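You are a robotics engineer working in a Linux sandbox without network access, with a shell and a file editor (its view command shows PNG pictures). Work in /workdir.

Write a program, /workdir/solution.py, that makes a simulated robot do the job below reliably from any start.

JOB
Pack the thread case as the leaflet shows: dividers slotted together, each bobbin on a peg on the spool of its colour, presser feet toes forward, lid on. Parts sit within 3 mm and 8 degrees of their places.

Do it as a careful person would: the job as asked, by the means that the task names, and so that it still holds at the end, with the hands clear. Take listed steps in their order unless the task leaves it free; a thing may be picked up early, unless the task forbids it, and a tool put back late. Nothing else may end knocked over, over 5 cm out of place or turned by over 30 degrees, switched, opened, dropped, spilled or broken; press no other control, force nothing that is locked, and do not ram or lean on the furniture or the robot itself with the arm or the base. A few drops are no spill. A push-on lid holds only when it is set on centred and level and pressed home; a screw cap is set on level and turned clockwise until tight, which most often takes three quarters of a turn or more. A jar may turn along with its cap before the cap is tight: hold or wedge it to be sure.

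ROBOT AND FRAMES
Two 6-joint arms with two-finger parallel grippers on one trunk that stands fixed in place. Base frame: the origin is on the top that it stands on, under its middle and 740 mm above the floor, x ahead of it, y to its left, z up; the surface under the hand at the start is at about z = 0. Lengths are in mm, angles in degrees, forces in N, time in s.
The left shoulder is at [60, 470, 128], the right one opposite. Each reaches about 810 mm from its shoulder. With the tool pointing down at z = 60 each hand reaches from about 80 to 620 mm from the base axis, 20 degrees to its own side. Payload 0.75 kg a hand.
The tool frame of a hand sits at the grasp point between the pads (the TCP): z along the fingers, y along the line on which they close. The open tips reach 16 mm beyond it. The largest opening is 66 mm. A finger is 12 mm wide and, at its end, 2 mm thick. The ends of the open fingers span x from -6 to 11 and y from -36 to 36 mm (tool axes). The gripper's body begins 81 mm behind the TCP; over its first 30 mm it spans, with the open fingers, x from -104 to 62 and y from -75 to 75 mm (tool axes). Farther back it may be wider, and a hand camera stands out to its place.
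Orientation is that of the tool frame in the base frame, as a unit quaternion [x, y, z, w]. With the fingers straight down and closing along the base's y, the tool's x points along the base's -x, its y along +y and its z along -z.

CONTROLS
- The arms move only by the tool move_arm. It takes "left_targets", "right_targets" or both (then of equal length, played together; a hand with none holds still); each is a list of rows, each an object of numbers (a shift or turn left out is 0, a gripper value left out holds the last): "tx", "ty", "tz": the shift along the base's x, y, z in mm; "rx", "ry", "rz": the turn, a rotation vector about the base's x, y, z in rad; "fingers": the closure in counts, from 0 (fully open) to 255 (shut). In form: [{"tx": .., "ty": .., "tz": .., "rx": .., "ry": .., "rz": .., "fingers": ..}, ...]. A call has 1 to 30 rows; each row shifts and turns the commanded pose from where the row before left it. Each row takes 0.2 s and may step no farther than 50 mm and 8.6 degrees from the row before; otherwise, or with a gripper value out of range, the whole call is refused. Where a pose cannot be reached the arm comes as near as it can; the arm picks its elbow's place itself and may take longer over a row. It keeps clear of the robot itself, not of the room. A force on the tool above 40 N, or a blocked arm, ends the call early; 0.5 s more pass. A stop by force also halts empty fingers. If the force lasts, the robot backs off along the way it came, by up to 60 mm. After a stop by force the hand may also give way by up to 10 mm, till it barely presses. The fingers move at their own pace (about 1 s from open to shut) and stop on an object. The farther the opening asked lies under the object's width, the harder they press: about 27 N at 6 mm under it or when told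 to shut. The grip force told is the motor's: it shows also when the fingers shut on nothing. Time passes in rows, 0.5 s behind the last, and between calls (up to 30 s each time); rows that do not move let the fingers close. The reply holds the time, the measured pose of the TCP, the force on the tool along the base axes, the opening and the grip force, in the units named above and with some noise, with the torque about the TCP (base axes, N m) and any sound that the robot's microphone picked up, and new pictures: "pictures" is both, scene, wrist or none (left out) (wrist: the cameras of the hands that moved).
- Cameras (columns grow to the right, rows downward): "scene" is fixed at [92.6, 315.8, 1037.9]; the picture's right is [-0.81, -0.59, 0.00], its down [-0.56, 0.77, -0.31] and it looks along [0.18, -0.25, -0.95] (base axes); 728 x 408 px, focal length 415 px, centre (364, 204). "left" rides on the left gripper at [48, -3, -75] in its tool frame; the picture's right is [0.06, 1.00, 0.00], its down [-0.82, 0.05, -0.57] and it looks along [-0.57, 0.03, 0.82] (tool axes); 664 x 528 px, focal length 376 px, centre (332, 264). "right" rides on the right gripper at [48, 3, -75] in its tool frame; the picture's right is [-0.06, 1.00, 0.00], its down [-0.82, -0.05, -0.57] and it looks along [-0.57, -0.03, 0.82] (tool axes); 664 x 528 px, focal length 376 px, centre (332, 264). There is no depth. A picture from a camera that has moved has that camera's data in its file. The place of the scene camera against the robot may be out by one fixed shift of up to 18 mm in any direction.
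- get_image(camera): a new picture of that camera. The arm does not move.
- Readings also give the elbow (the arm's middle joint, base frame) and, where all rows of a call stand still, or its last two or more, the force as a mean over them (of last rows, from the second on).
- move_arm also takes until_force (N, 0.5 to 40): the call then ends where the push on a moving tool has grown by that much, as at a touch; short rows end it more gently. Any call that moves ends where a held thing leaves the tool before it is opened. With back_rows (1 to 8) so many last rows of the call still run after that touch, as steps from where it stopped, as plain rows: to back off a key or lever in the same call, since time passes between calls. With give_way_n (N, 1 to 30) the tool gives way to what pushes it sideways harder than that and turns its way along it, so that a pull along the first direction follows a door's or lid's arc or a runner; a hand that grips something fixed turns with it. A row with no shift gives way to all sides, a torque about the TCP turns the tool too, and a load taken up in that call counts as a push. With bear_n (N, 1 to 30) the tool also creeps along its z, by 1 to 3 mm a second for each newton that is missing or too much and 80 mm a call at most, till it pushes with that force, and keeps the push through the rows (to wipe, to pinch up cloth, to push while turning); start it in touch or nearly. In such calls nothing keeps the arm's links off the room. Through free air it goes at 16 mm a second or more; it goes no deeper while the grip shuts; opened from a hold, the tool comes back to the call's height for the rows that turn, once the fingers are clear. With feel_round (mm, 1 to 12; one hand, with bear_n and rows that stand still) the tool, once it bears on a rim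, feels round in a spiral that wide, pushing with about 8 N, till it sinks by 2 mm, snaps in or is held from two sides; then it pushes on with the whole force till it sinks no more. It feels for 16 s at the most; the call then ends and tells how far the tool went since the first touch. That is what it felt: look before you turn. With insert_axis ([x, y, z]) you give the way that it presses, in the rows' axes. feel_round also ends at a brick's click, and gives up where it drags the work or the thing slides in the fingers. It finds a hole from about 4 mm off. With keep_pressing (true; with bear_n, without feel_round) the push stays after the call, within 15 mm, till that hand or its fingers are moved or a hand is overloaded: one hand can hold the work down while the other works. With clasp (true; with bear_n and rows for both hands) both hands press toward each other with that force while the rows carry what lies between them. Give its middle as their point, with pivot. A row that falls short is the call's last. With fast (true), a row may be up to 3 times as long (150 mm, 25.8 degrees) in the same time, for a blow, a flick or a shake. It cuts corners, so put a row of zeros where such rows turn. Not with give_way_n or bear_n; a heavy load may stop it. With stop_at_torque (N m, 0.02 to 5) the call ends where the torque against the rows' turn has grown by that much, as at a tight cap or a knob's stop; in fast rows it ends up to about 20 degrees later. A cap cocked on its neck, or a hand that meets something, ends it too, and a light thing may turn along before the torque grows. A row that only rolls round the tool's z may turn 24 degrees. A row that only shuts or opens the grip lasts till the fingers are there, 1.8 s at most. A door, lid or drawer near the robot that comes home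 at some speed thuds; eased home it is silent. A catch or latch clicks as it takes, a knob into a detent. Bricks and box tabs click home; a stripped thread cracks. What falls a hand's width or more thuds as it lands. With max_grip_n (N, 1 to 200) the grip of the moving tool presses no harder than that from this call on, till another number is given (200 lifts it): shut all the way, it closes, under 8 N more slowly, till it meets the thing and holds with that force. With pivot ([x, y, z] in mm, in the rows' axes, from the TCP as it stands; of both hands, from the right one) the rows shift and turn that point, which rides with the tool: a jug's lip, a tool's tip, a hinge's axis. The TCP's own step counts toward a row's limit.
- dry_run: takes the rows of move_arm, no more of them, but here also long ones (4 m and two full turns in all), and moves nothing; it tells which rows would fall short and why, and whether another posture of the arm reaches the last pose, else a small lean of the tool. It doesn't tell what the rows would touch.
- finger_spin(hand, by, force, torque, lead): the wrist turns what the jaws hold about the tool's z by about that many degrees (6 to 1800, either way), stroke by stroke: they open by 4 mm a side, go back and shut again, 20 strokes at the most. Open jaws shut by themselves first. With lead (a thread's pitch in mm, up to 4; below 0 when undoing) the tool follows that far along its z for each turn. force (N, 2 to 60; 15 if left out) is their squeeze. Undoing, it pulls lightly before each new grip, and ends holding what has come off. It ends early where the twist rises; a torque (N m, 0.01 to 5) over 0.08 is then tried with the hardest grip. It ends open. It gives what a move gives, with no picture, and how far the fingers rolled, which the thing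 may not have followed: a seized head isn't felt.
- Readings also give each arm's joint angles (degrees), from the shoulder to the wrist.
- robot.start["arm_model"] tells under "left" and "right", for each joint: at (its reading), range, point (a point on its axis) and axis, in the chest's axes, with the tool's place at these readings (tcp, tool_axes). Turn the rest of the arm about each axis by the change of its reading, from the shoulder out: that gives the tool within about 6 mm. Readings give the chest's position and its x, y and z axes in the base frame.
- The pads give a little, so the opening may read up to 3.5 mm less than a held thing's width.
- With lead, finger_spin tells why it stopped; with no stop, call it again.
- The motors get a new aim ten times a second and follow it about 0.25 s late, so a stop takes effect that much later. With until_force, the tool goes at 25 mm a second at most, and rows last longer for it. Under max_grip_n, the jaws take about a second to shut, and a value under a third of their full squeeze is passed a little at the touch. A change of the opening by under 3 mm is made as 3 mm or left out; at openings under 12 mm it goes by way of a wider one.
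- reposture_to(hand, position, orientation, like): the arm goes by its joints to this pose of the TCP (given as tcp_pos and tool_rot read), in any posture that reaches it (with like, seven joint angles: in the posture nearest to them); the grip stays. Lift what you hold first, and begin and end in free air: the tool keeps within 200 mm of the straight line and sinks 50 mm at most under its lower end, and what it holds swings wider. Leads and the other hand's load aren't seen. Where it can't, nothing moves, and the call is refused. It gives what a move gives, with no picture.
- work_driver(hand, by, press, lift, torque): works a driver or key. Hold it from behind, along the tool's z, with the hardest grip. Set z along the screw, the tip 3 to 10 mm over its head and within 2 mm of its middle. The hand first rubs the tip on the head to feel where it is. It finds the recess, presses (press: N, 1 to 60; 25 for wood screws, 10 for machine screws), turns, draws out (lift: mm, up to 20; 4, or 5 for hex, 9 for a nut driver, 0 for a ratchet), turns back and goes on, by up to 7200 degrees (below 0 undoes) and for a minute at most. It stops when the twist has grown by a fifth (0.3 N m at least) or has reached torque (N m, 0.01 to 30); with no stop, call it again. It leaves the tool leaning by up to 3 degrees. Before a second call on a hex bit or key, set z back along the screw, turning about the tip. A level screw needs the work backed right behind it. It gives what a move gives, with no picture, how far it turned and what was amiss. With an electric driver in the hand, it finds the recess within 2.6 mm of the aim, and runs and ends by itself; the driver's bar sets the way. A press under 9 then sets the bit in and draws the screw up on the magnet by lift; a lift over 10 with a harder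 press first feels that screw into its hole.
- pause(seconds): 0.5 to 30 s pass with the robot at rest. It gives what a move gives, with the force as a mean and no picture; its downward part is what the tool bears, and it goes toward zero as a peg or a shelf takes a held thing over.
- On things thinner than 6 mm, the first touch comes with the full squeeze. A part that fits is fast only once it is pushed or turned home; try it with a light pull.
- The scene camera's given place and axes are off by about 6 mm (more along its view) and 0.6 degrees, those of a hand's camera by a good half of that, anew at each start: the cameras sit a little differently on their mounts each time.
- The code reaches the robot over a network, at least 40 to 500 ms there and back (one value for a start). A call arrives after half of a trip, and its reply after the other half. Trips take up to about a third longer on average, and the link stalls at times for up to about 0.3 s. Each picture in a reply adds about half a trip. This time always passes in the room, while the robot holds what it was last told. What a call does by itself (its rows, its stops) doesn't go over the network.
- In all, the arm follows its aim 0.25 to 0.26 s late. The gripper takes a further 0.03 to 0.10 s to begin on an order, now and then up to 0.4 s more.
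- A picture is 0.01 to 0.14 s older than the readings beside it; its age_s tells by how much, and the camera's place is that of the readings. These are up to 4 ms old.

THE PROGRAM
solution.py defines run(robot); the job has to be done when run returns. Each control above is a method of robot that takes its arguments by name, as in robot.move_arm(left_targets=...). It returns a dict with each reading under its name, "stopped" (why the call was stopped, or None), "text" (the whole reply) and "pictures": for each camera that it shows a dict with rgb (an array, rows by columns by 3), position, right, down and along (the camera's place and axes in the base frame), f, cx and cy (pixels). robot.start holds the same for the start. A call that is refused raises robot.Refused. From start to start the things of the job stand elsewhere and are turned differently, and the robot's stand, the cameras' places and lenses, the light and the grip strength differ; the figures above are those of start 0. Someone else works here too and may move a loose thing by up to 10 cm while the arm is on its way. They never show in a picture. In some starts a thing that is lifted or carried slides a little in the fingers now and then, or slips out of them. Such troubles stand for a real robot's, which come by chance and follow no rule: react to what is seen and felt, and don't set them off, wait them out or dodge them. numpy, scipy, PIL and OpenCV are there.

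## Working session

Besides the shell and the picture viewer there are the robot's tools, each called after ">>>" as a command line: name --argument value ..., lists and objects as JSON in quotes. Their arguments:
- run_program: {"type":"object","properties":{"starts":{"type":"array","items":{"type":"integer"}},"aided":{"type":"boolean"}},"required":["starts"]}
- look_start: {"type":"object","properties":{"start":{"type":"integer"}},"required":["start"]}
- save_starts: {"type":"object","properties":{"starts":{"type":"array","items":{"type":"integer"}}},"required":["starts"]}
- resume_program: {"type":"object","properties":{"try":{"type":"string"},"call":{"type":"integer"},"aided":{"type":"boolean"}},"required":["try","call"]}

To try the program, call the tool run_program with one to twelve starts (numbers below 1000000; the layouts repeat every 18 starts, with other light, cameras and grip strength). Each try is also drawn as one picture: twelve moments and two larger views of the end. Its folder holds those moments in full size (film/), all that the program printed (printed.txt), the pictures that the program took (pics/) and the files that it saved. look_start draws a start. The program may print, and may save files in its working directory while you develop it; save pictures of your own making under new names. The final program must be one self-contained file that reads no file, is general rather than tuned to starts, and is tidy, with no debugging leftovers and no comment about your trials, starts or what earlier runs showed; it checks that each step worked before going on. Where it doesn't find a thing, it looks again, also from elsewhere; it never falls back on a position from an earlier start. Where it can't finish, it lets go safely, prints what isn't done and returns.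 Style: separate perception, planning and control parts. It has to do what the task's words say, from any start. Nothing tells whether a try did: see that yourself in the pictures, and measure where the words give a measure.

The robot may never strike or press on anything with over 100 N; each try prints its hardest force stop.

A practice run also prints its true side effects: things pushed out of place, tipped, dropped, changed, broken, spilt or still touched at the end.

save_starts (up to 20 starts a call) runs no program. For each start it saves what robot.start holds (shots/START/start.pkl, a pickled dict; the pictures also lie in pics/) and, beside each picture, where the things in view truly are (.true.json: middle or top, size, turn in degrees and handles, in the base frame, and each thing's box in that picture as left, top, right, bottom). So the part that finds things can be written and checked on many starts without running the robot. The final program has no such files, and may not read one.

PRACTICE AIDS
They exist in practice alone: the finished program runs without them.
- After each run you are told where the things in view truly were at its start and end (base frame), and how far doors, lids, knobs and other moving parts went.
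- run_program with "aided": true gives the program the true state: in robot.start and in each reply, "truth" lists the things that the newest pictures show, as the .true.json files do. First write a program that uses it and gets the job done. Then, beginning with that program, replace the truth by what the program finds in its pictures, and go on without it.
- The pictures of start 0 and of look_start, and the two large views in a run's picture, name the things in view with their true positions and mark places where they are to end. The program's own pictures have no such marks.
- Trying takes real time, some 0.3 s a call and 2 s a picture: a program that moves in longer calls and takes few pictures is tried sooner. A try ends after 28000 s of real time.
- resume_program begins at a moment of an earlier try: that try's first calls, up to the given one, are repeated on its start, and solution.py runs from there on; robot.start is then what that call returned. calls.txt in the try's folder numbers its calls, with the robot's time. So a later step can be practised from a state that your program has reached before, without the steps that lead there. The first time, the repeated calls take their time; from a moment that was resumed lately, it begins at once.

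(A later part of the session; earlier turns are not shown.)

```bash
cd /workdir/dev && ./lg 024_start108 20 135
```

```text
21 LABEL 21
21 LABEL 21
21 LABEL 21
21 find red spool 15 .98 [(.98, 436, 192, 0)]
21 find teal spool 15 .98 [(.98, 331, 200, 0)]
21 find purple spool 15 1.05 [(1.05, 120, 179, 0)]
21 find foot block 15 1.34 [(1.34, 305, -287, 0)]
21 find oil bottle 15 .94 [(.94, 323, -134, 0)]
21 find pin tin 15 1.11 [(1.11, 194, -28, 0)]
21 find rack 15 1.20 [(1.2, 408, 373, 0)]
21 find bobbin strip 15 1.25 [(1.25, 290, 337, 0)]
21 find peg strip 15 1.34 [(1.34, 498, 53, 0)]
21 find lid 15 1.16 [(1.16, 471, -230, 0)]
21 find long divider 15 1.10 [(1.1, 450, 376, 0)]
21 find short divider 15 1.27 [(1.27, 410, 374, 0)]
21 find short divider 15 1.22 [(1.22, 370, 374, 0)]
21 find red bobbin 15 .98 [(.98, 304, 282, 1)]
21 find teal bobbin 15 .69 [(.69, 279, 395, 1), (.69, 279, 395, 1)]
21 find purple bobbin 15 .84 [(.84, 291, 339, 1)]
21 find peg 15 1.14 [(1.14, 249, 43, 0)]
21 find peg 15 1.11 [(1.11, 246, 210, 0)]
21 find peg 15 1.06 [(1.06, 320, -211, 0)]
21 find gold foot 15 .94 [(.94, 461, -79, 0)]
21 find white foot 15 .91 [(.91, 188, -179, 0)]
21 find black foot 15 .76 [(.76, 172, -324, 0)]
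23 find teal bobbin 1 .72 [(.72, 281, 394, 1), (.72, 281, 394, 1)]
23 PICK long divider left cost 0 [450.2 375.5 11.1] grip [0 0 14.0] 0 lean 0 to case
24 m rack .36 .78 w10 [1.1 2.7 1.2 .2 -.2 .3]
24 m long divider .48 .87 w10 [.2 -.5 .2 .4 .1 0]
25 m rack .30 .75 w6 [-.4 .5 -.1 0 .2 0]
25 m long divider .50 .97 w12 [-.2 .1 .6 0 .1 .1]
26 settle 0 [.6 .8 .6]
28 g miss [-.8 .3 -.2] F [-.8 .7 -5.5]
28 picked gap 3.2 [1.0 0 .8 0 -.2 0]
29 m long divider .52 .67 w10 [-1.0 0 -.9 .5 .8 .1]
29 m case .44 .80 w4 [-2.1 .3 -2.4 -.1 .3 .1]
29 true-est [.2 -1.4 -2.9]
30 m long divider .59 .71 w9 [0 0 -.2 .1 0 0]
30 m case .49 .76 w3 [-.1 0 -.7 0 0 0]
30 true-est [-.1 -1.2 -2.7]
34 settle 3 [.3 .9 -.9] [.9 .9 -1.1]
35 wiggle miss [.1 1.5 .1] F [7.6 -8.5 2.4]
36 g miss [.3 1.7 7.7] F [-1.2 1.7 13.3]
37 wiggle miss [.7 .4 7.4] F [6.3 -8.8 6.7]
41 settle 3 [.3 .8 .9] [.7 .8 .5]
42 wiggle miss [-2.3 0 -.8] F [.9 -2.7 -3.8]
43 g miss [-1.0 -.8 8.2] F [1.4 -3.5 14.4]
44 wiggle miss [-.1 -2.2 7.9] F [4.5 -8.3 4.0]
45 g miss [-.2 -.1 -2.0] F [-1.0 0 -5.7]
45 !! the long divider does not go home
47 g miss [1.0 -2.0 -.6] F [-.3 1.8 -4.4]
48 m long divider .58 .72 w10 [1.1 .1 1.1 0 -4.1 .1]
49 m long divider .47 .59 w10 [0 0 0 .1 -.1 .1]
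50 g miss [-.6 -3.9 3.6] F [-2.2 2.3 23.8]
51 g miss [-.7 -4.1 1.8] F [-2.3 -2.8 14.9]
53 g miss [-.2 -1.1 -1.4] F [-2.7 .7 -5.7]
53 LEVEL [-.9 0 6.2 -.1 -2.0 .4]
55 m long divider .60 .54 w10 [0 0 0 .1 .1 -.1]
55 m case .51 .80 w3 [-4.0 .1 -.3 -.3 .3 .2]
55 true-est [.9 -.1 -2.8]
56 m long divider .59 .59 w10 [0 0 0 0 0 0]
56 m case .50 .80 w3 [-.2 0 -.2 0 0 0]
56 true-est [.7 .6 -2.1]
59 settle 2 [-.4 -.4 -.7] [.1 -.4 -.8]
60 wiggle miss [0 -.1 .9] F [-5.4 6.7 -1.3]
61 g miss [.4 .1 1.1] F [.2 -.5 4.7]
62 g miss [.6 -.7 3.7] F [-.4 .3 8.6]
62 opening +14
66 m case .42 .72 w8 [.8 .2 .5 .2 -.1 -.1]
66 m long divider .39 .30 w10 [0 0 0 .1 .1 0]
66 put off [-.4 0 0 .3 -.2]
66 PICK short divider left cost .7 [370.2 372.5 11.2] grip [-16.0 0 14.0] 0 lean 0 to case
67 m rack .39 .81 w8 [2.1 -.3 1.7 .2 -.2 0]
67 m short divider .65 1.11 w11 [.3 -.2 -.3 -.7 -.1 -.1]
68 m rack .44 .79 w4 [-.6 .4 -.1 0 -.1 0]
68 m short divider .67 1.14 w10 [.1 0 -.1 -.1 0 0]
69 settle 0 [.2 -1.0 .3]
71 g miss [-.4 .3 -1.1] F [-.6 .2 -5.6]
71 picked gap 3.2 [-.7 0 .9 0 .1 0]
72 m short divider .48 .54 w8 [.4 0 .7 -.3 -1.6 .2]
72 m case .38 .79 w2 [-.2 .1 1.1 0 -.1 -.1]
72 true-est [-.6 -.1 .2]
73 m short divider .54 .47 w8 [0 0 .6 -.1 -.7 0]
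73 m case .42 .77 w2 [0 -.1 -.7 0 0 -.1]
73 true-est [-.8 -.6 -1.0]
76 settle 2 [.1 .5 -.7] [.1 .5 -1.1]
77 wiggle miss [1.0 -1.1 4.5] F [1.9 -1.1 2.9]
79 settle 1 [-.1 0 1.6] [-.1 .2 1.5]
80 wiggle miss [1.7 -2.8 4.8] F [2.5 -4.0 2.1]
81 g miss [.1 -.7 -1.8] F [0 -1.1 -4.9]
81 !! the short divider does not go home
83 g miss [.9 -1.5 -.6] F [-.7 0 -5.3]
84 m short divider .60 .68 w8 [.5 -.1 .5 -.1 -1.8 -.1]
85 m short divider .68 .76 w8 [.1 0 .5 -.1 -.6 0]
86 g miss [1.4 -1.9 6.5] F [1.0 .5 11.7]
87 g miss [1.3 -2.0 2.0] F [2.9 -7.0 7.0]
89 g miss [0 1.4 0] F [.5 .2 -5.6]
89 LEVEL [4.3 -.1 3.5 -.3 -2.8 -.1]
90 m short divider .69 .56 w8 [-.4 .1 .5 .1 -1.3 .1]
90 m case .37 .74 w2 [-.7 .6 -1.6 0 .2 .1]
90 true-est [-2.3 .2 -4.4]
91 m short divider .68 .58 w8 [-.2 0 .2 .1 -.6 0]
91 m case .36 .65 w1 SHIFT .28/64>.36/69 [1.8 -1.2 -1.3 0 .2 -.2]
91 true-est [-2.9 -1.8 -6.6]
92 settle 0 [.3 .1 1.6] [.3 .2 1.8]
93 wiggle miss [2.6 -1.8 9.5] F [-5.0 6.1 7.5]
96 settle 2 [.7 -.2 1.3] [.7 -.2 1.3]
97 wiggle miss [1.7 -.9 8.7] F [-.6 1.9 8.9]
98 g miss [-1.6 1.7 -1.1] F [-.1 1.1 -6.3]
98 !! the short divider does not go home
100 g miss [-1.5 1.1 -.4] F [-1.0 0 -5.0]
101 m short divider .68 .59 w7 [.1 .1 1.9 .1 -3.0 .2]
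101 m case .51 .70 w2 [-.4 -1.9 -1.5 -.1 .1 0]
101 true-est [-2.7 -1.6 -6.9]
102 m short divider .68 .59 w7 [0 0 .4 0 -.4 0]
102 m case .40 .62 w1 [-.3 -.1 .3 0 0 -.1]
102 true-est [-3.0 -1.3 -6.6]
106 settle 3 [-.4 -1.3 2.2] [-.4 -1.7 2.8]
107 wiggle miss [1.6 -3.4 11.1] F [.2 -1.5 16.2]
110 settle 2 [.4 -.5 -1.8] [.4 -.2 -1.4]
111 wiggle miss [2.7 -.5 9.2] F [-7.3 9.5 9.4]
112 g miss [-.4 -.3 -3.0] F [1.8 -3.2 -4.1]
112 !! the short divider does not go home
114 g miss [-.8 -.1 -3.3] F [-.1 -.5 -5.1]
115 m short divider .55 .56 w7 [-.1 -.1 -.9 -.2 .5 -.1]
116 m short divider .53 .48 w7 [-.2 0 -.6 0 .6 0]
117 g miss [.9 .9 4.6] F [1.6 6.3 27.6]
118 g miss [.8 .6 2.0] F [-2.6 13.1 20.1]
120 g miss [-.7 .1 -1.3] F [-.1 1.3 -5.3]
120 LEVEL [-1.3 -.2 3.3 0 .5 -.2]
121 m short divider .52 .57 w7 [-.6 0 .9 -.1 -1.5 0]
121 m case .40 .79 w2 [-1.7 .8 1.0 .1 .1 .1]
121 true-est [-.1 .1 -2.9]
122 m short divider .55 .59 w7 [-.3 0 .5 0 -.9 0]
122 m case .41 .68 w1 [-.1 .4 .5 0 -.1 .1]
122 true-est [-.8 0 -2.6]
126 settle 3 [-.8 -.4 -.8] [-.8 -.4 -1.1]
127 wiggle miss [1.7 -.1 5.3] F [2.1 -4.5 4.3]
128 settle 0 [-.5 .4 .4] [-.5 .1 .4]
129 wiggle miss [1.7 -2.6 6.0] F [-1.4 -.2 3.0]
130 g miss [.1 .2 -.5] F [1.1 -2.9 -4.8]
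130 !! the short divider does not go home
132 g miss [.2 -1.0 -.8] F [-.5 .8 -4.7]
133 m short divider .53 .52 w6 [.4 0 1.5 -.1 -4.1 -.1]
133 m case .34 .71 w2 [2.9 0 .8 .1 -.4 -.2]
133 true-est [-4.4 .8 -2.8]
134 m short divider .45 .54 w6 [0 0 .4 0 -.1 0]
134 m case .37 .66 w1 [.5 .2 0 0 -.1 0]
134 true-est [-3.7 1.0 -3.8]
```

```bash
cd /workdir/dev && ./lg 024_start116 110 190; grep -n STOPPED ../runs/024_start116/log.txt
```

```text
113 m case .48 .62 w3 [-.1 .6 .5 .1 0 0]
113 m teal spool .33 .65 w40 [-.2 -.1 .7 -.1 -.1 -.1]
113 put off [1.0 -.4 .4 .2 -.1]
113 PICK purple spool left cost 1.1 [272.1 389.9 2.7] grip [0 0 38.0] 0 lean 22 to case
115 m purple spool .57 .54 w40 [-.8 -1.0 .5 -.2 .1 -.1]
116 m purple spool .59 .58 w40 [-.2 .2 0 -.1 0 0]
117 settle 0 [-.3 .4 .4]
119 g miss [.3 -.1 -1.4] F [-.6 .1 -5.3]
119 picked gap 43.0 [.3 .6 .1 -.1 0 0]
120 m purple spool .37 .63 w34 [-.1 -.2 1.0 0 .1 0]
120 m case .49 .50 w5 [.1 1.8 .1 .2 -.1 0]
120 true-est [.5 0 -2.8]
121 m purple spool .36 .42 w34 [0 -.1 .4 -.1 0 0]
121 m case .48 .50 w3 [.1 .4 -.4 0 .1 0]
121 true-est [.8 -.1 -4.0]
125 settle 3 [1.6 1.3 -.6] [1.6 1.3 -.6]
126 g miss [1.2 .7 4.8] F [-5.2 12.1 3.1]
127 g miss [1.6 1.1 -.5] F [-5.1 12.1 -2.6]
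128 g miss [1.8 .8 2.2] F [1.6 -2.0 6.2]
129 g miss [1.9 .8 -1.0] F [2.6 -2.5 -5.3]
130 g miss [1.2 2.0 2.4] F [5.6 -8.1 6.7]
131 g miss [2.1 .5 3.7] F [-7.5 13.5 -.8]
132 g miss [2.3 .3 2.7] F [1.9 -.4 3.2]
133 g miss [1.8 .7 .2] F [7.8 -12.8 -2.9]
134 g miss [2.3 .2 2.5] F [-3.7 6.3 4.6]
135 g miss [.7 1.0 -.7] F [.9 -.2 -5.8]
136 g miss [1.4 1.3 2.4] F [1.6 -.9 3.1]
137 m purple spool .33 .31 w34 [.2 .2 .1 .4 -.2 0]
137 m case .48 .51 w3 [-.1 .2 -.3 0 .1 0]
137 true-est [.8 .3 -3.9]
137 opening +14
141 m case .46 .56 w12 [-.4 -.4 -.4 -.1 .1 0]
141 m purple spool .34 .18 w40 [-.3 .7 .8 -.1 0 0]
141 put off [-1.4 -.7 .4 .1 0]
141 PICK purple spool right cost 0 [318.9 -74.8 9.7] grip [0 0 38.0] 0 lean 0 to case
143 m case .40 .64 w7 [.4 0 .4 0 0 -.1]
143 m purple spool .37 .55 w40 [.3 .3 0 .3 -.4 .1]
144 m case .45 .63 w3 [.4 .2 -.2 -.1 0 0]
144 m purple spool .33 .61 w40 [-.4 .1 .1 0 .1 0]
148 settle 3 [1.9 -.3 -1.0]
150 g miss [-.1 .3 -1.0] F [.5 1.8 -5.7]
150 picked gap 43.0 [-.4 -.1 1.1 0 .1 0]
151 m purple spool .33 .44 w35 [0 .2 -.5 .2 -.1 0]
151 m case .42 .68 w5 [.5 0 .2 0 0 -.1]
151 true-est [1.2 -1.1 -1.1]
152 m purple spool .35 .65 w35 [.1 0 .1 0 -.1 0]
152 m case .42 .58 w2 [0 -.2 -1.0 -.1 0 0]
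152 true-est [.9 -.2 -2.4]
154 settle 1 [-.5 .4 1.2] [-.5 .4 1.2]
155 g miss [-.4 -.1 3.2] F [.7 2.0 6.3]
156 m purple spool .35 .65 w35 [.1 0 .2 0 -.3 0]
156 m case .39 .58 w2 [-.3 .3 .3 0 .1 -.1]
156 true-est [.5 -.6 -2.4]
156 opening +14
160 m case .44 .69 w6 [-.1 -.1 .8 0 0 .1]
160 m purple spool .36 .52 w40 [.3 .3 .2 .2 -.1 .1]
160 put off [-.1 -.5 .1 .2 .1]
160 PICK peg right cost 1.1 [396.7 -100.9 3.0] grip [0 0 23.7] 0 lean 0 to purple spool
161 m peg .52 .90 w40 [-.3 .2 -.4 0 0 0]
162 m peg False .16 -.52 w40 SHIFT .10/130>.16/130 
162 !! the peg is not where it was
165 g miss [-1.6 -1.7 -1.8] F [-1.3 -.3 -6.5]
166 find peg 1 .64 [(.64, 445, -125, 66), (.47, 448, -131, 90), (.34, 412, -111, 120)]
167 find peg 1 00 []
167 find peg 1 00 []
169 find peg 2 .42 [(.42, 428, -606, 0), (.42, 428, -606, 0), (.39, 439, -601, 120)]
170 find peg 1 00 [(.32, 444, -617, 120), (.26, 416, -608, 90), (.26, 425, -618, 0)]
170 find peg 2 .34 [(.34, 313, -574, 0), (.27, 324, -569, 120), (.23, 329, -595, 66)]
171 find peg 1 00 [(.32, 305, -587, 0), (.3, 314, -583, 66), (.29, 304, -600, 120)]
171 find peg 2 00 [(06, 508, -620, 0), (03, 591, -616, 0), (02, 628, -622, 90)]
176 find peg 6 00 [(06, 508, -620, 0), (03, 591, -616, 0), (02, 628, -622, 90)]
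181 find peg 10 00 [(08, 311, -582, 90), (03, 310, -591, 120), (01, 589, -615, 0)]
185 find peg 13 00 [(08, 311, -582, 90), (03, 310, -591, 120), (01, 589, -615, 0)]
189 find peg 16 00 [(08, 311, -582, 90), (03, 310, -591, 120), (01, 589, -615, 0)]
189 !! the peg is not to be found
269:273 STOPPED stopped in row 2 (right hand): the force on the tool passed its limit at 59 N (the readings are from after the stop); the commanded pose is now the measured one
299:324 STOPPED stopped in row 2 (right hand): the force on the tool passed its limit at 64 N (the readings are from after the stop); the commanded pose is now the measured one
313:350 STOPPED stopped in row 3 (right hand): the force on the tool passed its limit at 42 N (the readings are from after the stop); the commanded pose is now the measured one
315:352 STOPPED stopped in row 3 (right hand): the force on the tool passed its limit at 49 N (the readings are from after the stop); the commanded pose is now the measured one
346:404 STOPPED stopped in row 3 (right hand): the force on the tool passed its limit at 40 N (the readings are from after the stop); the commanded pose is now the measured one
348:406 STOPPED stopped in row 3 (right hand): the force on the tool passed its limit at 50 N (the readings are from after the stop); the commanded pose is now the measured one
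```

```bash
cd /workdir/dev && cat show.py multi.py sh.py && python show.py 024_start116 1 161 162 166 167; sed -n 158,170p ../runs/024_start116/calls.txt
```

```text
# show.py RUN scale n[:name] ...  : pictures of those calls with the fitted edges (name: zoom on that thing)
from replay import *
os.system("rm -f /workdir/v/a.png"); run=sys.argv[1]; k=float(sys.argv[2]); p=Player(run); O=[]; f=open(f'/workdir/runs/{run}/ovl.pkl','rb'); ims=[]
try:
    while 1: O.append(pickle.load(f))
except EOFError: pass
for a in sys.argv[3:]:
    n,_,name=a.partition(':'); n=int(n); d=p.get(n); im=(255*(pic(d)['rgb']/255.)**.75).astype(np.uint8); mine=[o for o in O if o[0]==n]
    box=np.array([0,0,im.shape[1],im.shape[0]],float); kk=k
    if name:
        h=[o[3] for o in mine if name in o[1]][0]; c=(h.min(0)+h.max(0))/2; r=np.ptp(h,axis=0).max()*.9; box=np.r_[c-r*1.26,c+r*1.26]; box[1],box[3]=c[1]-r,c[1]+r; kk=k*528/(2*r)
    im=cv2.warpAffine(im,np.array([[kk,0,-box[0]*kk],[0,kk,-box[1]*kk]],float),(int((box[2]-box[0])*kk),int((box[3]-box[1])*kk)),flags=cv2.INTER_CUBIC if kk>1 else cv2.INTER_LINEAR)
    for i,o in enumerate(mine):
        for q in (o[2]-box[:2])*kk: cv2.circle(im,(int(q[0]*16),int(q[1]*16)),8,[(0,255,255),(255,255,0),(255,0,255),(0,255,0)][i%4],-1,cv2.LINE_AA,4)
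    ims.append(im if 'scene' in d['pictures'] else np.ascontiguousarray(im[::-1,::-1]))
montage(ims,min(len(ims),max(1,int(2000/(664*k)))),'/workdir/v/a.png',sys.argv[3:])
# multi.py scale RUN/n:name ... : zooms from several runs, raw above overlay
import sys,subprocess,numpy as np,pickle,cv2
from replay import *
k=float(sys.argv[1]); ims=[]; C={}
for a in sys.argv[2:]:
    run,rest=a.split('/'); n,name=rest.split(':'); n=int(n); run=run.replace('_','_start')
    if run not in C:
        O=[]; f=open(f'/workdir/runs/{run}/ovl.pkl','rb')
        try:
            while 1: O.append(pickle.load(f))
        except EOFError: pass
        C[run]=Player(run),O
    p,O=C[run]; im=pic(p.get(n))['rgb']; o=[o for o in O if o[0]==n and name in o[1]][0]; h=o[3]; c=(h.min(0)+h.max(0))/2; r=np.ptp(h,axis=0).max()*.75; kk=k/(2*r)
    im=cv2.warpAffine(im,np.array([[kk,0,-(c[0]-r)*kk],[0,kk,-(c[1]-r)*kk]],float),(int(k),int(k)),flags=cv2.INTER_CUBIC); b=im.copy()
    for q in (o[2]-c+r)*kk: cv2.circle(b,(int(q[0]*16),int(q[1]*16)),8,(0,255,255),-1,cv2.LINE_AA,4)
    ims.append(np.ascontiguousarray(np.vstack([im[::-1,::-1],b[::-1,::-1]])))
montage(ims,min(len(ims),int(2000/k)),'/workdir/v/a.png',sys.argv[2:])
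# shadow replay: the recorded perception events of a run, through the present code
from ck import *
def things(J): return [J.case,J.lid,J.leaflet,J.block,*J.cans,*J.dividers,*J.pegs,*J.spools,*J.bobbins,*J.feet,*J.holders,J.world.table,J.world,J.handler,J.world.belief,*J.hands,J.world.wall,J]
def f1(v): return '['+' '.join('%.1f'%x for x in v).replace('-0.0','0').replace('0.0','0')+']'
class Shadow:
    def __init__(s,run,first=None):
        s.run=run; cks=[int(f[-7:-4]) for f in sorted(glob.glob(f'/workdir/runs/{run}/ck*.pkl'))]
        s.n=s.first=max([c for c in cks if c<=(first or 0)] or cks[:1]); s.J=ck(run,s.first); s.W=s.J.world; s.p=Player(run); s.views={}; s.T=things(s.J)
    def truth(s,th,n=None):
        nm={'case':'thread case','peg':'bobbin peg'}.get(th.name,th.name.replace(' foot',' presser foot') if th.name.endswith('foot') else th.name)
        c=[t for t in s.p.L[n or s.n][2].get('truth') or [] if t['name']==nm]; m=apply(th.pose,th.kind.shape.middle)
        return min(c,key=lambda t:np.linalg.norm(t['centre']-m)) if c else None
    def events(s,upto=9999):
        f=open(f'/workdir/runs/{s.run}/events.pkl','rb')
        class U(pickle.Unpickler):
            def persistent_load(u,k): return s.views.get(k[1]) if isinstance(k,tuple) else Place if k=='Place' else s.T[k]
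        while 1:
            try: n,o,name,a,k,lost,places=U(f).load()
            except EOFError: return
            if n>upto: return
            if n<=s.first: continue
            s.n=n
            for t,l,p in zip(s.T,lost,places): t.lost=l; t.place=p
            yield o,name,a,k
    def do(s,o,name,a,k):
        if name=='read': a=(s.p.get(s.n),)
        if name=='hand_view': a[0].picture=s.p.get(s.n)['pictures'][a[0].side]
        if name=='overhead_view': a=(s.p.get(s.n)['pictures']['scene'],)
        try: r=getattr(o,name)(*a,**k)
        except Setback as e: r=e
        if name.endswith('_view'): s.views={n:v for n,v in s.views.items() if n>s.n-25}; s.views[s.n]=s.view=r
        return r
158 399.6 s move_arm
159 401.5 s move_arm
160 402.5 s move_arm
161 407.9 s move_arm
162 409.5 s move_arm
163 410.9 s move_arm
164 412.1 s move_arm
165 413.6 s move_arm
166 415.3 s move_arm
167 432.2 s move_arm
168 448.8 s move_arm
169 448.9 s get_image
170 456.4 s move_arm
```

View /workdir/v/a.png

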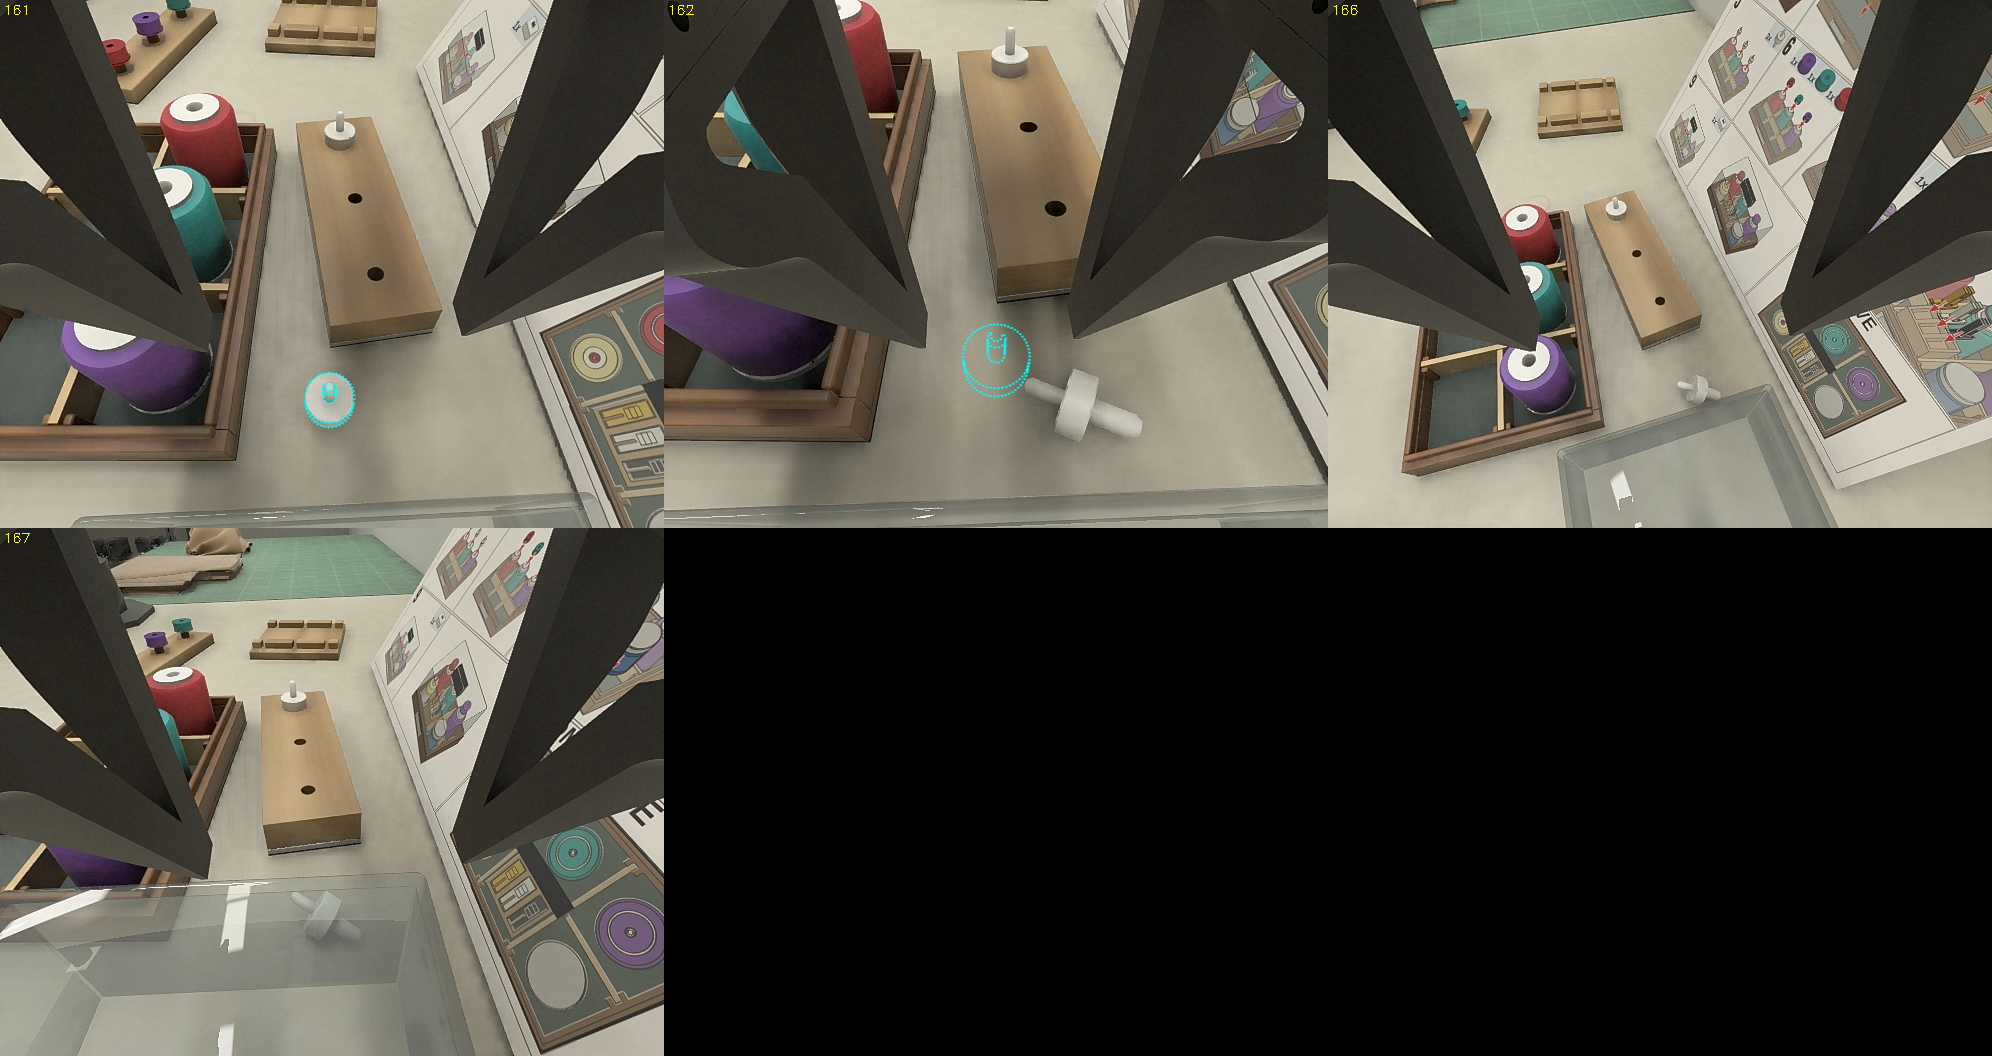

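```bash
cd /workdir/dev && ./lg 024_start116 190 330 | cut -c1-120; cat replay.py ck.py; cat p1_arm.py
```

```text
191 find peg 1 .81 [(.81, 444, -124, 66)]
192 find peg 1 00 []
192 find peg 1 .64 [(.64, 428, -606, 0), (.64, 428, -606, 0), (.62, 441, -600, 120)]
193 find peg 1 00 [(.21, 428, -608, 120), (.2, 459, -611, 66), (.19, 450, -609, 120)]
193 find peg 1 .58 [(.58, 313, -573, 0), (.49, 321, -568, 120), (.47, 328, -596, 66)]
194 find peg 1 00 [(.39, 324, -588, 120), (.31, 315, -557, 90), (.3, 334, -556, 66)]
199 find peg 5 00 [(.29, 508, -619, 0), (.28, 588, -614, 0), (.22, 583, -623, 66)]
204 find peg 9 .35 [(.35, 309, -582, 90), (.28, 591, -615, 0), (.25, 306, -595, 120)]
205 find peg 1 00 [(.26, 299, -597, 120), (.25, 307, -597, 90), (.23, 303, -589, 66)]
205 find peg 9 00 [(.27, 590, -615, 0), (.26, 589, -614, 0), (.21, 490, -573, 90)]
209 find peg 12 00 [(.27, 590, -615, 0), (.26, 589, -614, 0), (.21, 490, -573, 90)]
213 find peg 15 00 [(.27, 590, -615, 0), (.26, 589, -614, 0), (.21, 626, -617, 90)]
213 !! the peg is not to be found
215 find peg 1 .80 [(.8, 445, -124, 66)]
216 find peg 1 00 []
216 find peg 1 .68 [(.68, 428, -604, 0), (.65, 428, -605, 0), (.62, 439, -598, 120)]
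217 find peg 1 00 [(.25, 461, -602, 66), (.22, 448, -596, 120), (.22, 450, -610, 120)]
217 find peg 1 .60 [(.6, 313, -573, 0), (.52, 324, -568, 120), (.47, 328, -595, 66)]
218 find peg 1 00 [(.38, 331, -583, 120), (.3, 333, -592, 66), (.26, 323, -572, 0)]
223 find peg 5 .30 [(.3, 590, -614, 0), (.28, 508, -619, 0), (.27, 627, -621, 90)]
225 find peg 1 00 []
225 find peg 5 00 [(.28, 508, -619, 0), (.27, 627, -621, 90), (.2, 605, -604, 120)]
229 find peg 9 00 [(.2, 627, -621, 90), (.2, 508, -619, 0), (.14, 605, -604, 120)]
233 find peg 12 00 [(.2, 627, -621, 90), (.2, 508, -619, 0), (.14, 605, -604, 120)]
237 find peg 15 00 [(.22, 500, -561, 90), (.2, 627, -621, 90), (.2, 508, -619, 0)]
237 !! the peg is not to be found
239 find peg 1 .81 [(.81, 445, -124, 66)]
240 find peg 1 00 []
240 find peg 1 .64 [(.64, 428, -605, 0), (.61, 439, -598, 120), (.61, 313, -573, 0)]
241 find peg 1 00 [(.24, 449, -610, 120), (.23, 440, -619, 120), (.16, 459, -591, 66)]
241 find peg 1 .58 [(.58, 313, -573, 0), (.51, 324, -567, 120), (.47, 329, -594, 66)]
242 find peg 1 00 [(.4, 332, -583, 120), (.3, 344, -578, 66), (.28, 321, -568, 0)]
247 find peg 5 00 [(.29, 588, -617, 0), (.27, 596, -601, 0), (.26, 652, -623, 0)]
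252 find peg 9 00 [(.29, 588, -617, 0), (.24, 310, -584, 90), (.19, 578, -633, 90)]
256 find peg 12 00 [(.29, 588, -617, 0), (.24, 310, -584, 90), (.19, 578, -633, 90)]
260 find peg 15 00 [(.29, 588, -617, 0), (.24, 310, -584, 90), (.2, 496, -558, 90)]
260 !! the peg is not to be found
262 find peg 1 .81 [(.81, 445, -124, 66)]
263 find peg 1 00 []
263 find peg 1 .68 [(.68, 428, -603, 0), (.64, 416, -612, 120), (.58, 313, -573, 0)]
264 find peg 1 00 [(.23, 450, -609, 120), (.22, 448, -596, 120), (.15, 460, -607, 66)]
264 find peg 1 .60 [(.6, 313, -572, 0), (.5, 324, -567, 120), (.49, 327, -595, 66)]
265 find peg 1 00 [(.35, 324, -588, 120), (.29, 321, -568, 0), (.27, 346, -575, 66)]
270 find peg 5 .33 [(.33, 593, -599, 0), (.29, 587, -616, 0), (.29, 592, -628, 120)]
272 find peg 1 00 []
272 find peg 5 .30 [(.3, 632, -603, 90), (.29, 587, -616, 0), (.28, 653, -623, 0)]
273 STOPPED stopped in row 2 (right hand): the force on the tool passed its limit at 59 N (the readings are from after t
273 find peg 5 00 [(.29, 587, -616, 0), (.28, 653, -623, 0), (.26, 502, -629, 120)]
278 find peg 9 00 [(.29, 587, -616, 0), (.26, 502, -629, 120), (.22, 495, -550, 90)]
282 find peg 12 00 [(.29, 587, -616, 0), (.26, 502, -629, 120), (.22, 495, -550, 90)]
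286 find peg 15 00 [(.29, 587, -616, 0), (.26, 502, -629, 120), (.24, 495, -550, 90)]
286 !! the peg is not to be found
288 find peg 1 .82 [(.82, 445, -123, 66)]
289 find peg 1 00 []
289 find peg 1 .64 [(.64, 428, -603, 0), (.63, 439, -597, 120), (.58, 313, -572, 0)]
290 find peg 1 00 [(.26, 447, -596, 120), (.25, 460, -601, 66), (.18, 430, -590, 90)]
290 find peg 1 .60 [(.6, 313, -572, 0), (.49, 328, -594, 66), (.48, 323, -566, 120)]
291 find peg 1 00 [(.41, 332, -581, 120), (.25, 305, -579, 90), (.24, 345, -576, 66)]
296 find peg 5 .31 [(.31, 593, -591, 0), (.3, 510, -597, 0), (.29, 586, -606, 0)]
298 find peg 1 00 []
298 find peg 5 00 [(.3, 510, -597, 0), (.29, 586, -606, 0), (.23, 652, -614, 0)]
302 find peg 9 00 [(.29, 586, -606, 0), (.28, 510, -597, 0), (.22, 631, -598, 90)]
306 find peg 12 00 [(.29, 586, -606, 0), (.28, 510, -597, 0), (.22, 631, -598, 90)]
310 find peg 15 00 [(.29, 586, -606, 0), (.28, 510, -597, 0), (.22, 631, -598, 90)]
310 !! the peg is not to be found
312 find peg 1 .82 [(.82, 445, -124, 66)]
313 find peg 1 00 []
313 find peg 1 .64 [(.64, 428, -603, 0), (.6, 313, -572, 0), (.54, 439, -598, 120)]
314 find peg 1 00 [(.25, 437, -619, 120), (.18, 460, -602, 66), (.17, 448, -611, 120)]
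314 find peg 1 .61 [(.61, 313, -572, 0), (.5, 324, -567, 120), (.49, 328, -594, 66)]
315 find peg 1 00 [(.4, 333, -581, 120), (.27, 345, -575, 66), (.24, 329, -557, 90)]
320 find peg 5 .32 [(.32, 518, -511, 0), (.31, 593, -578, 0), (.3, 669, -622, 120)]
322 find peg 1 00 [(.14, 542, -534, 120)]
322 find peg 5 .31 [(.31, 593, -578, 0), (.3, 669, -622, 120), (.29, 506, -581, 0)]
323 find peg 1 00 []
323 find peg 5 .35 [(.35, 630, -581, 90), (.32, 585, -597, 0), (.3, 669, -622, 120)]
324 STOPPED stopped in row 2 (right hand): the force on the tool passed its limit at 64 N (the readings are from after t
329 find peg 9 00 [(.23, 326, -618, 66), (.2, 334, -617, 90), (.14, 578, -620, 120)]
from core import *
import pickle,time,sys
from mont import *
np.set_printoptions(suppress=True,linewidth=200,precision=2)
RUNS=('007_start0','008_start1','008_start3','008_start6','008_start10','008_start11','008_start13')
class Fake: pass
def setup(run):
    st,LOG,MV=load(run); r=Fake(); r.start=st; B=Belief(); H={s:Hand(r,s,B) for s in ('left','right')}; W=World(B,list(H.values()))
    for h in H.values(): B.moved(h.tool,h.tool.angles(pose((250,h.sign*560,280),spin(2,h.sign*25)@spin(1,180))))
    return W,H,LOG
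def hview(W,H,e):
    h=H[e['side']]; W.belief.moved(h.tool,e['q']); h.gap=e['gap']; h.picture=e['picture']
    return W.kept(W.hand_view(h))
def overlay(W,v,things=None,k=1,box=None):
    im=(255*(np.clip(v.rgb,0,255)/255)**.8).astype(np.uint8); pts=[]
    for th in things or W.known():
        t=inverse(v.camera.pose)@th.pose
        if v.shows(apply(t,th.kind.shape.hull)).any():
            P,*_=visible_edges(v,th.kind.shape,t,W.bodies(v.camera,th),W.table_in(v)[:3,2],most=700); pts.append(v.project(apply(t,P)))
    if box=='auto':
        th=things[0]; m=apply(inverse(v.camera.pose)@th.pose,th.kind.shape.middle); c=v.project(m); h=th.kind.shape.radius/m[2]*v.f*1.2; k=k/(2*h); box=(c[0]-h,c[1]-h,c[0]+h,c[1]+h)
    if box is None: box=(0,0,im.shape[1],im.shape[0])
    M=np.array([[k,0,-box[0]*k],[0,k,-box[1]*k]],float)
    im=cv2.warpAffine(im,M,(int(round((box[2]-box[0])*k)),int(round((box[3]-box[1])*k))),flags=cv2.INTER_CUBIC)
    for p in (np.vstack(pts+[np.zeros((0,2))])-box[:2])*k: cv2.circle(im,(int(p[0]*16),int(p[1]*16)),8,(0,255,255),-1,cv2.LINE_AA,4)
    return im if v.camera is W.overhead else np.ascontiguousarray(im[::-1,::-1])
KINDS={'thread case':CASE,'long divider':LONG_DIVIDER,'short divider':SHORT_DIVIDER,'bobbin peg':PEG,'foot block':BLOCK,'oil bottle':OIL,'pin tin':TIN,
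 **{c+' spool':k for c,k in SPOOLS.items()},**{c+' bobbin':k for c,k in BOBBINS.items()},**{c+' presser foot':k for c,k in FEET.items()}}
class Player:
    Refused=RuntimeError
    def __init__(s,run):
        s.L=[]
        for name in sorted(glob.glob(f'/workdir/runs/{run}/rec*.pkl')):
            f=open(name,'rb')
            try:
                while 1: s.L.append(pickle.load(f))
            except EOFError: pass
        s.n=0; s.start=s.get(0)
    def get(s,i):
        d=dict(s.L[i][2]); d['pictures']={k:{**p,'rgb':cv2.imdecode(p['rgb'],1)} for k,p in d['pictures'].items()}; s.last=d; return d
    def __getattr__(s,name):
        if name.startswith('_'): raise AttributeError(name)
        def call(**kw):
            s.n+=1
            if s.n>=len(s.L) or s.L[s.n][0]!=name: raise EOFError(f'replay diverged at {s.n} {name}')
            return s.get(s.n)
        return call
SURVEYS=[f'011_start{n}' for n in (18,19,21,23,28,29,30,31)]
from sv import *
def ck(run,n):
    d=named(); d.update({k:v for k,v in vars(core).items() if isinstance(v,type)})
    d["_c"]=Belief
    class U(pickle.Unpickler):
        def persistent_load(s,k): return d.get(k)
    return U(open(f'/workdir/runs/{run}/ck{n:03d}.pkl','rb')).load()


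# ============================================================================
# The arm's kinematics
# ============================================================================

class Linkage:
    """Joint angles <-> tool pose, for an arm with a turning base, two links and a ball wrist."""

    UPPER, FORE, HAND = np.array([60.0, 0, 300]), 300.0, 199.7
    STRAIGHT = 11.3
    TOOL = np.array([[0, 0, 1.0], [0, 1, 0], [-1, 0, 0]])
    BALLS = np.array([(3, 31, 4, 30), (3, -31, 4, 30), (-2, 38, -44, 46), (-2, -38, -44, 46),
                      (-2, 54, -85, 44), (-2, -54, -85, 44), (57, 0, -78, 20), (0, 0, -170, 55)])

    def __init__(self, start, side):
        model = start['arm_model'][side]
        self.shoulder = np.round(np.add(model['point'][1], start['chest position']))
        self.sense = np.sign(model['axis'][0][2])
        self.low, self.high = np.delete(model['range'], 2, 0).T
        self.payload = 0.0

    def frames(self, q):
        """The tool's pose, and each joint's place and axis."""
        s = self.sense
        upper = spin(2, s * q[0]) @ spin(1, q[1])
        fore = upper @ spin(1, q[2] - 90)
        bent = fore @ spin(0, s * q[3]) @ spin(1, q[4])
        elbow = self.shoulder + upper @ self.UPPER
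        wrist = elbow + self.FORE * fore[:, 0]
        tool = pose(wrist + self.HAND * bent[:, 0], bent @ spin(0, s * q[5]) @ self.TOOL)
        places = np.array([self.shoulder, self.shoulder, elbow, wrist, wrist, wrist])
        axes = np.array([(0, 0, s), upper[:, 1], upper[:, 1], s * fore[:, 0], bent[:, 1], s * bent[:, 0]])
        return tool, places, axes

    def tool(self, q):
        return self.frames(q)[0]

    def slopes(self, q):
        """The tool's step in base axes for one degree of each joint."""
        tool, places, axes = self.frames(q)
        return np.vstack([np.cross(axes, tool[:3, 3] - places).T * np.pi / 180, axes.T])

    def loads(self, q):
        """The torques (N m) that weight puts on the joints, roughly."""
        tool, places, axes = self.frames(q)
        masses = ((2, 0.8, 0.2 * places[1] + 0.8 * places[2]), (3, 0.8, 0.4 * places[2] + 0.6 * places[3]),
                  (6, 0.8, apply(tool, (-12, 0, -80))), (6, self.payload, tool[:3, 3]))
        return sum((np.arange(6) < joints) * (np.cross(centre - places, (0, 0, -9.81e-3 * mass)) * axes).sum(1)
                   for joints, mass, centre in masses)

    def allows(self, q, bend):
        """Whether the joints are within their ranges, with the elbow bent by so much at least."""
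        return ((q > self.low + 3) & (q < self.high - 3)).all(-1) & (q[..., 2] > self.STRAIGHT + bend)

    def base_room(self, q):
        """How far the gripper, taken as some generous balls, is from the arm's base. The robot lets it come no nearer than 0."""
        x, y, z = (apply(self.tool(q), self.BALLS[:, :3]) - self.shoulder * (1, 1, 0)).T
        return (np.hypot(np.maximum(np.hypot(x, y) - 96, 0), np.maximum(z - 75, 0)) - self.BALLS[:, 3]).min()

    def trunk_room(self, tools):
        """For each tool pose, how far the arm passes from the trunk's axis."""
        arm, trunk = (tools[:, :3, 3] - self.HAND * tools[:, :3, 2] - self.shoulder)[:, :2], -self.shoulder[:2]
        return np.linalg.norm(np.clip(arm @ trunk / (arm ** 2).sum(1), 0, 1)[:, None] * arm - trunk, axis=1)

    def pulled_in(self, tool):
        """The tool pose, drawn toward the shoulder as far as is needed to reach it."""
        x, y, z = tool[:3, 3] - self.HAND * tool[:3, 2] - self.shoulder
        share = min(np.sqrt(max(585 ** 2 - z * z, 0)) / np.hypot(x, y), 1)
        return pose((x * (share - 1), y * (share - 1), 0)) @ tool

    def angles(self, tools):
        """Joint angles for one or many tool poses; NaN where the wrist is beyond reach."""
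        turn = tools[..., :3, :3] @ self.TOOL.T
        x, y, z = np.moveaxis(tools[..., :3, 3] - self.HAND * turn[..., 0] - self.shoulder, -1, 0)
        upper, lean = np.linalg.norm(self.UPPER), np.arctan2(self.UPPER[0], self.UPPER[2])
        fold = (x * x + y * y + z * z - upper ** 2 - self.FORE ** 2) / (2 * upper * self.FORE)
        bend = np.arccos(np.where(np.abs(fold) < 1, fold, np.nan))
        rise = np.arctan2(z, np.hypot(x, y)) + np.arctan2(self.FORE * np.sin(bend), upper + self.FORE * fold)
        bearing, dip = np.arctan2(y, x), bend - rise
        ca, sa, cd, sd = np.cos(bearing), np.sin(bearing), np.cos(dip), np.sin(dip)
        fore = np.stack([np.stack(row, -1) for row in
                         ((ca * cd, sa * cd, -sd), (-sa, ca, 0 * sa), (ca * sd, sa * sd, cd))], -2)
        m, s = fore @ turn, self.sense
        return np.degrees(np.stack([s * bearing, np.pi / 2 - rise - lean, bend + lean,
                                    s * np.arctan2(m[..., 1, 0], -m[..., 2, 0]), np.arccos(np.clip(m[..., 0, 0], -1, 1)),
                                    s * np.arctan2(m[..., 0, 1], m[..., 0, 2])], -1))
```

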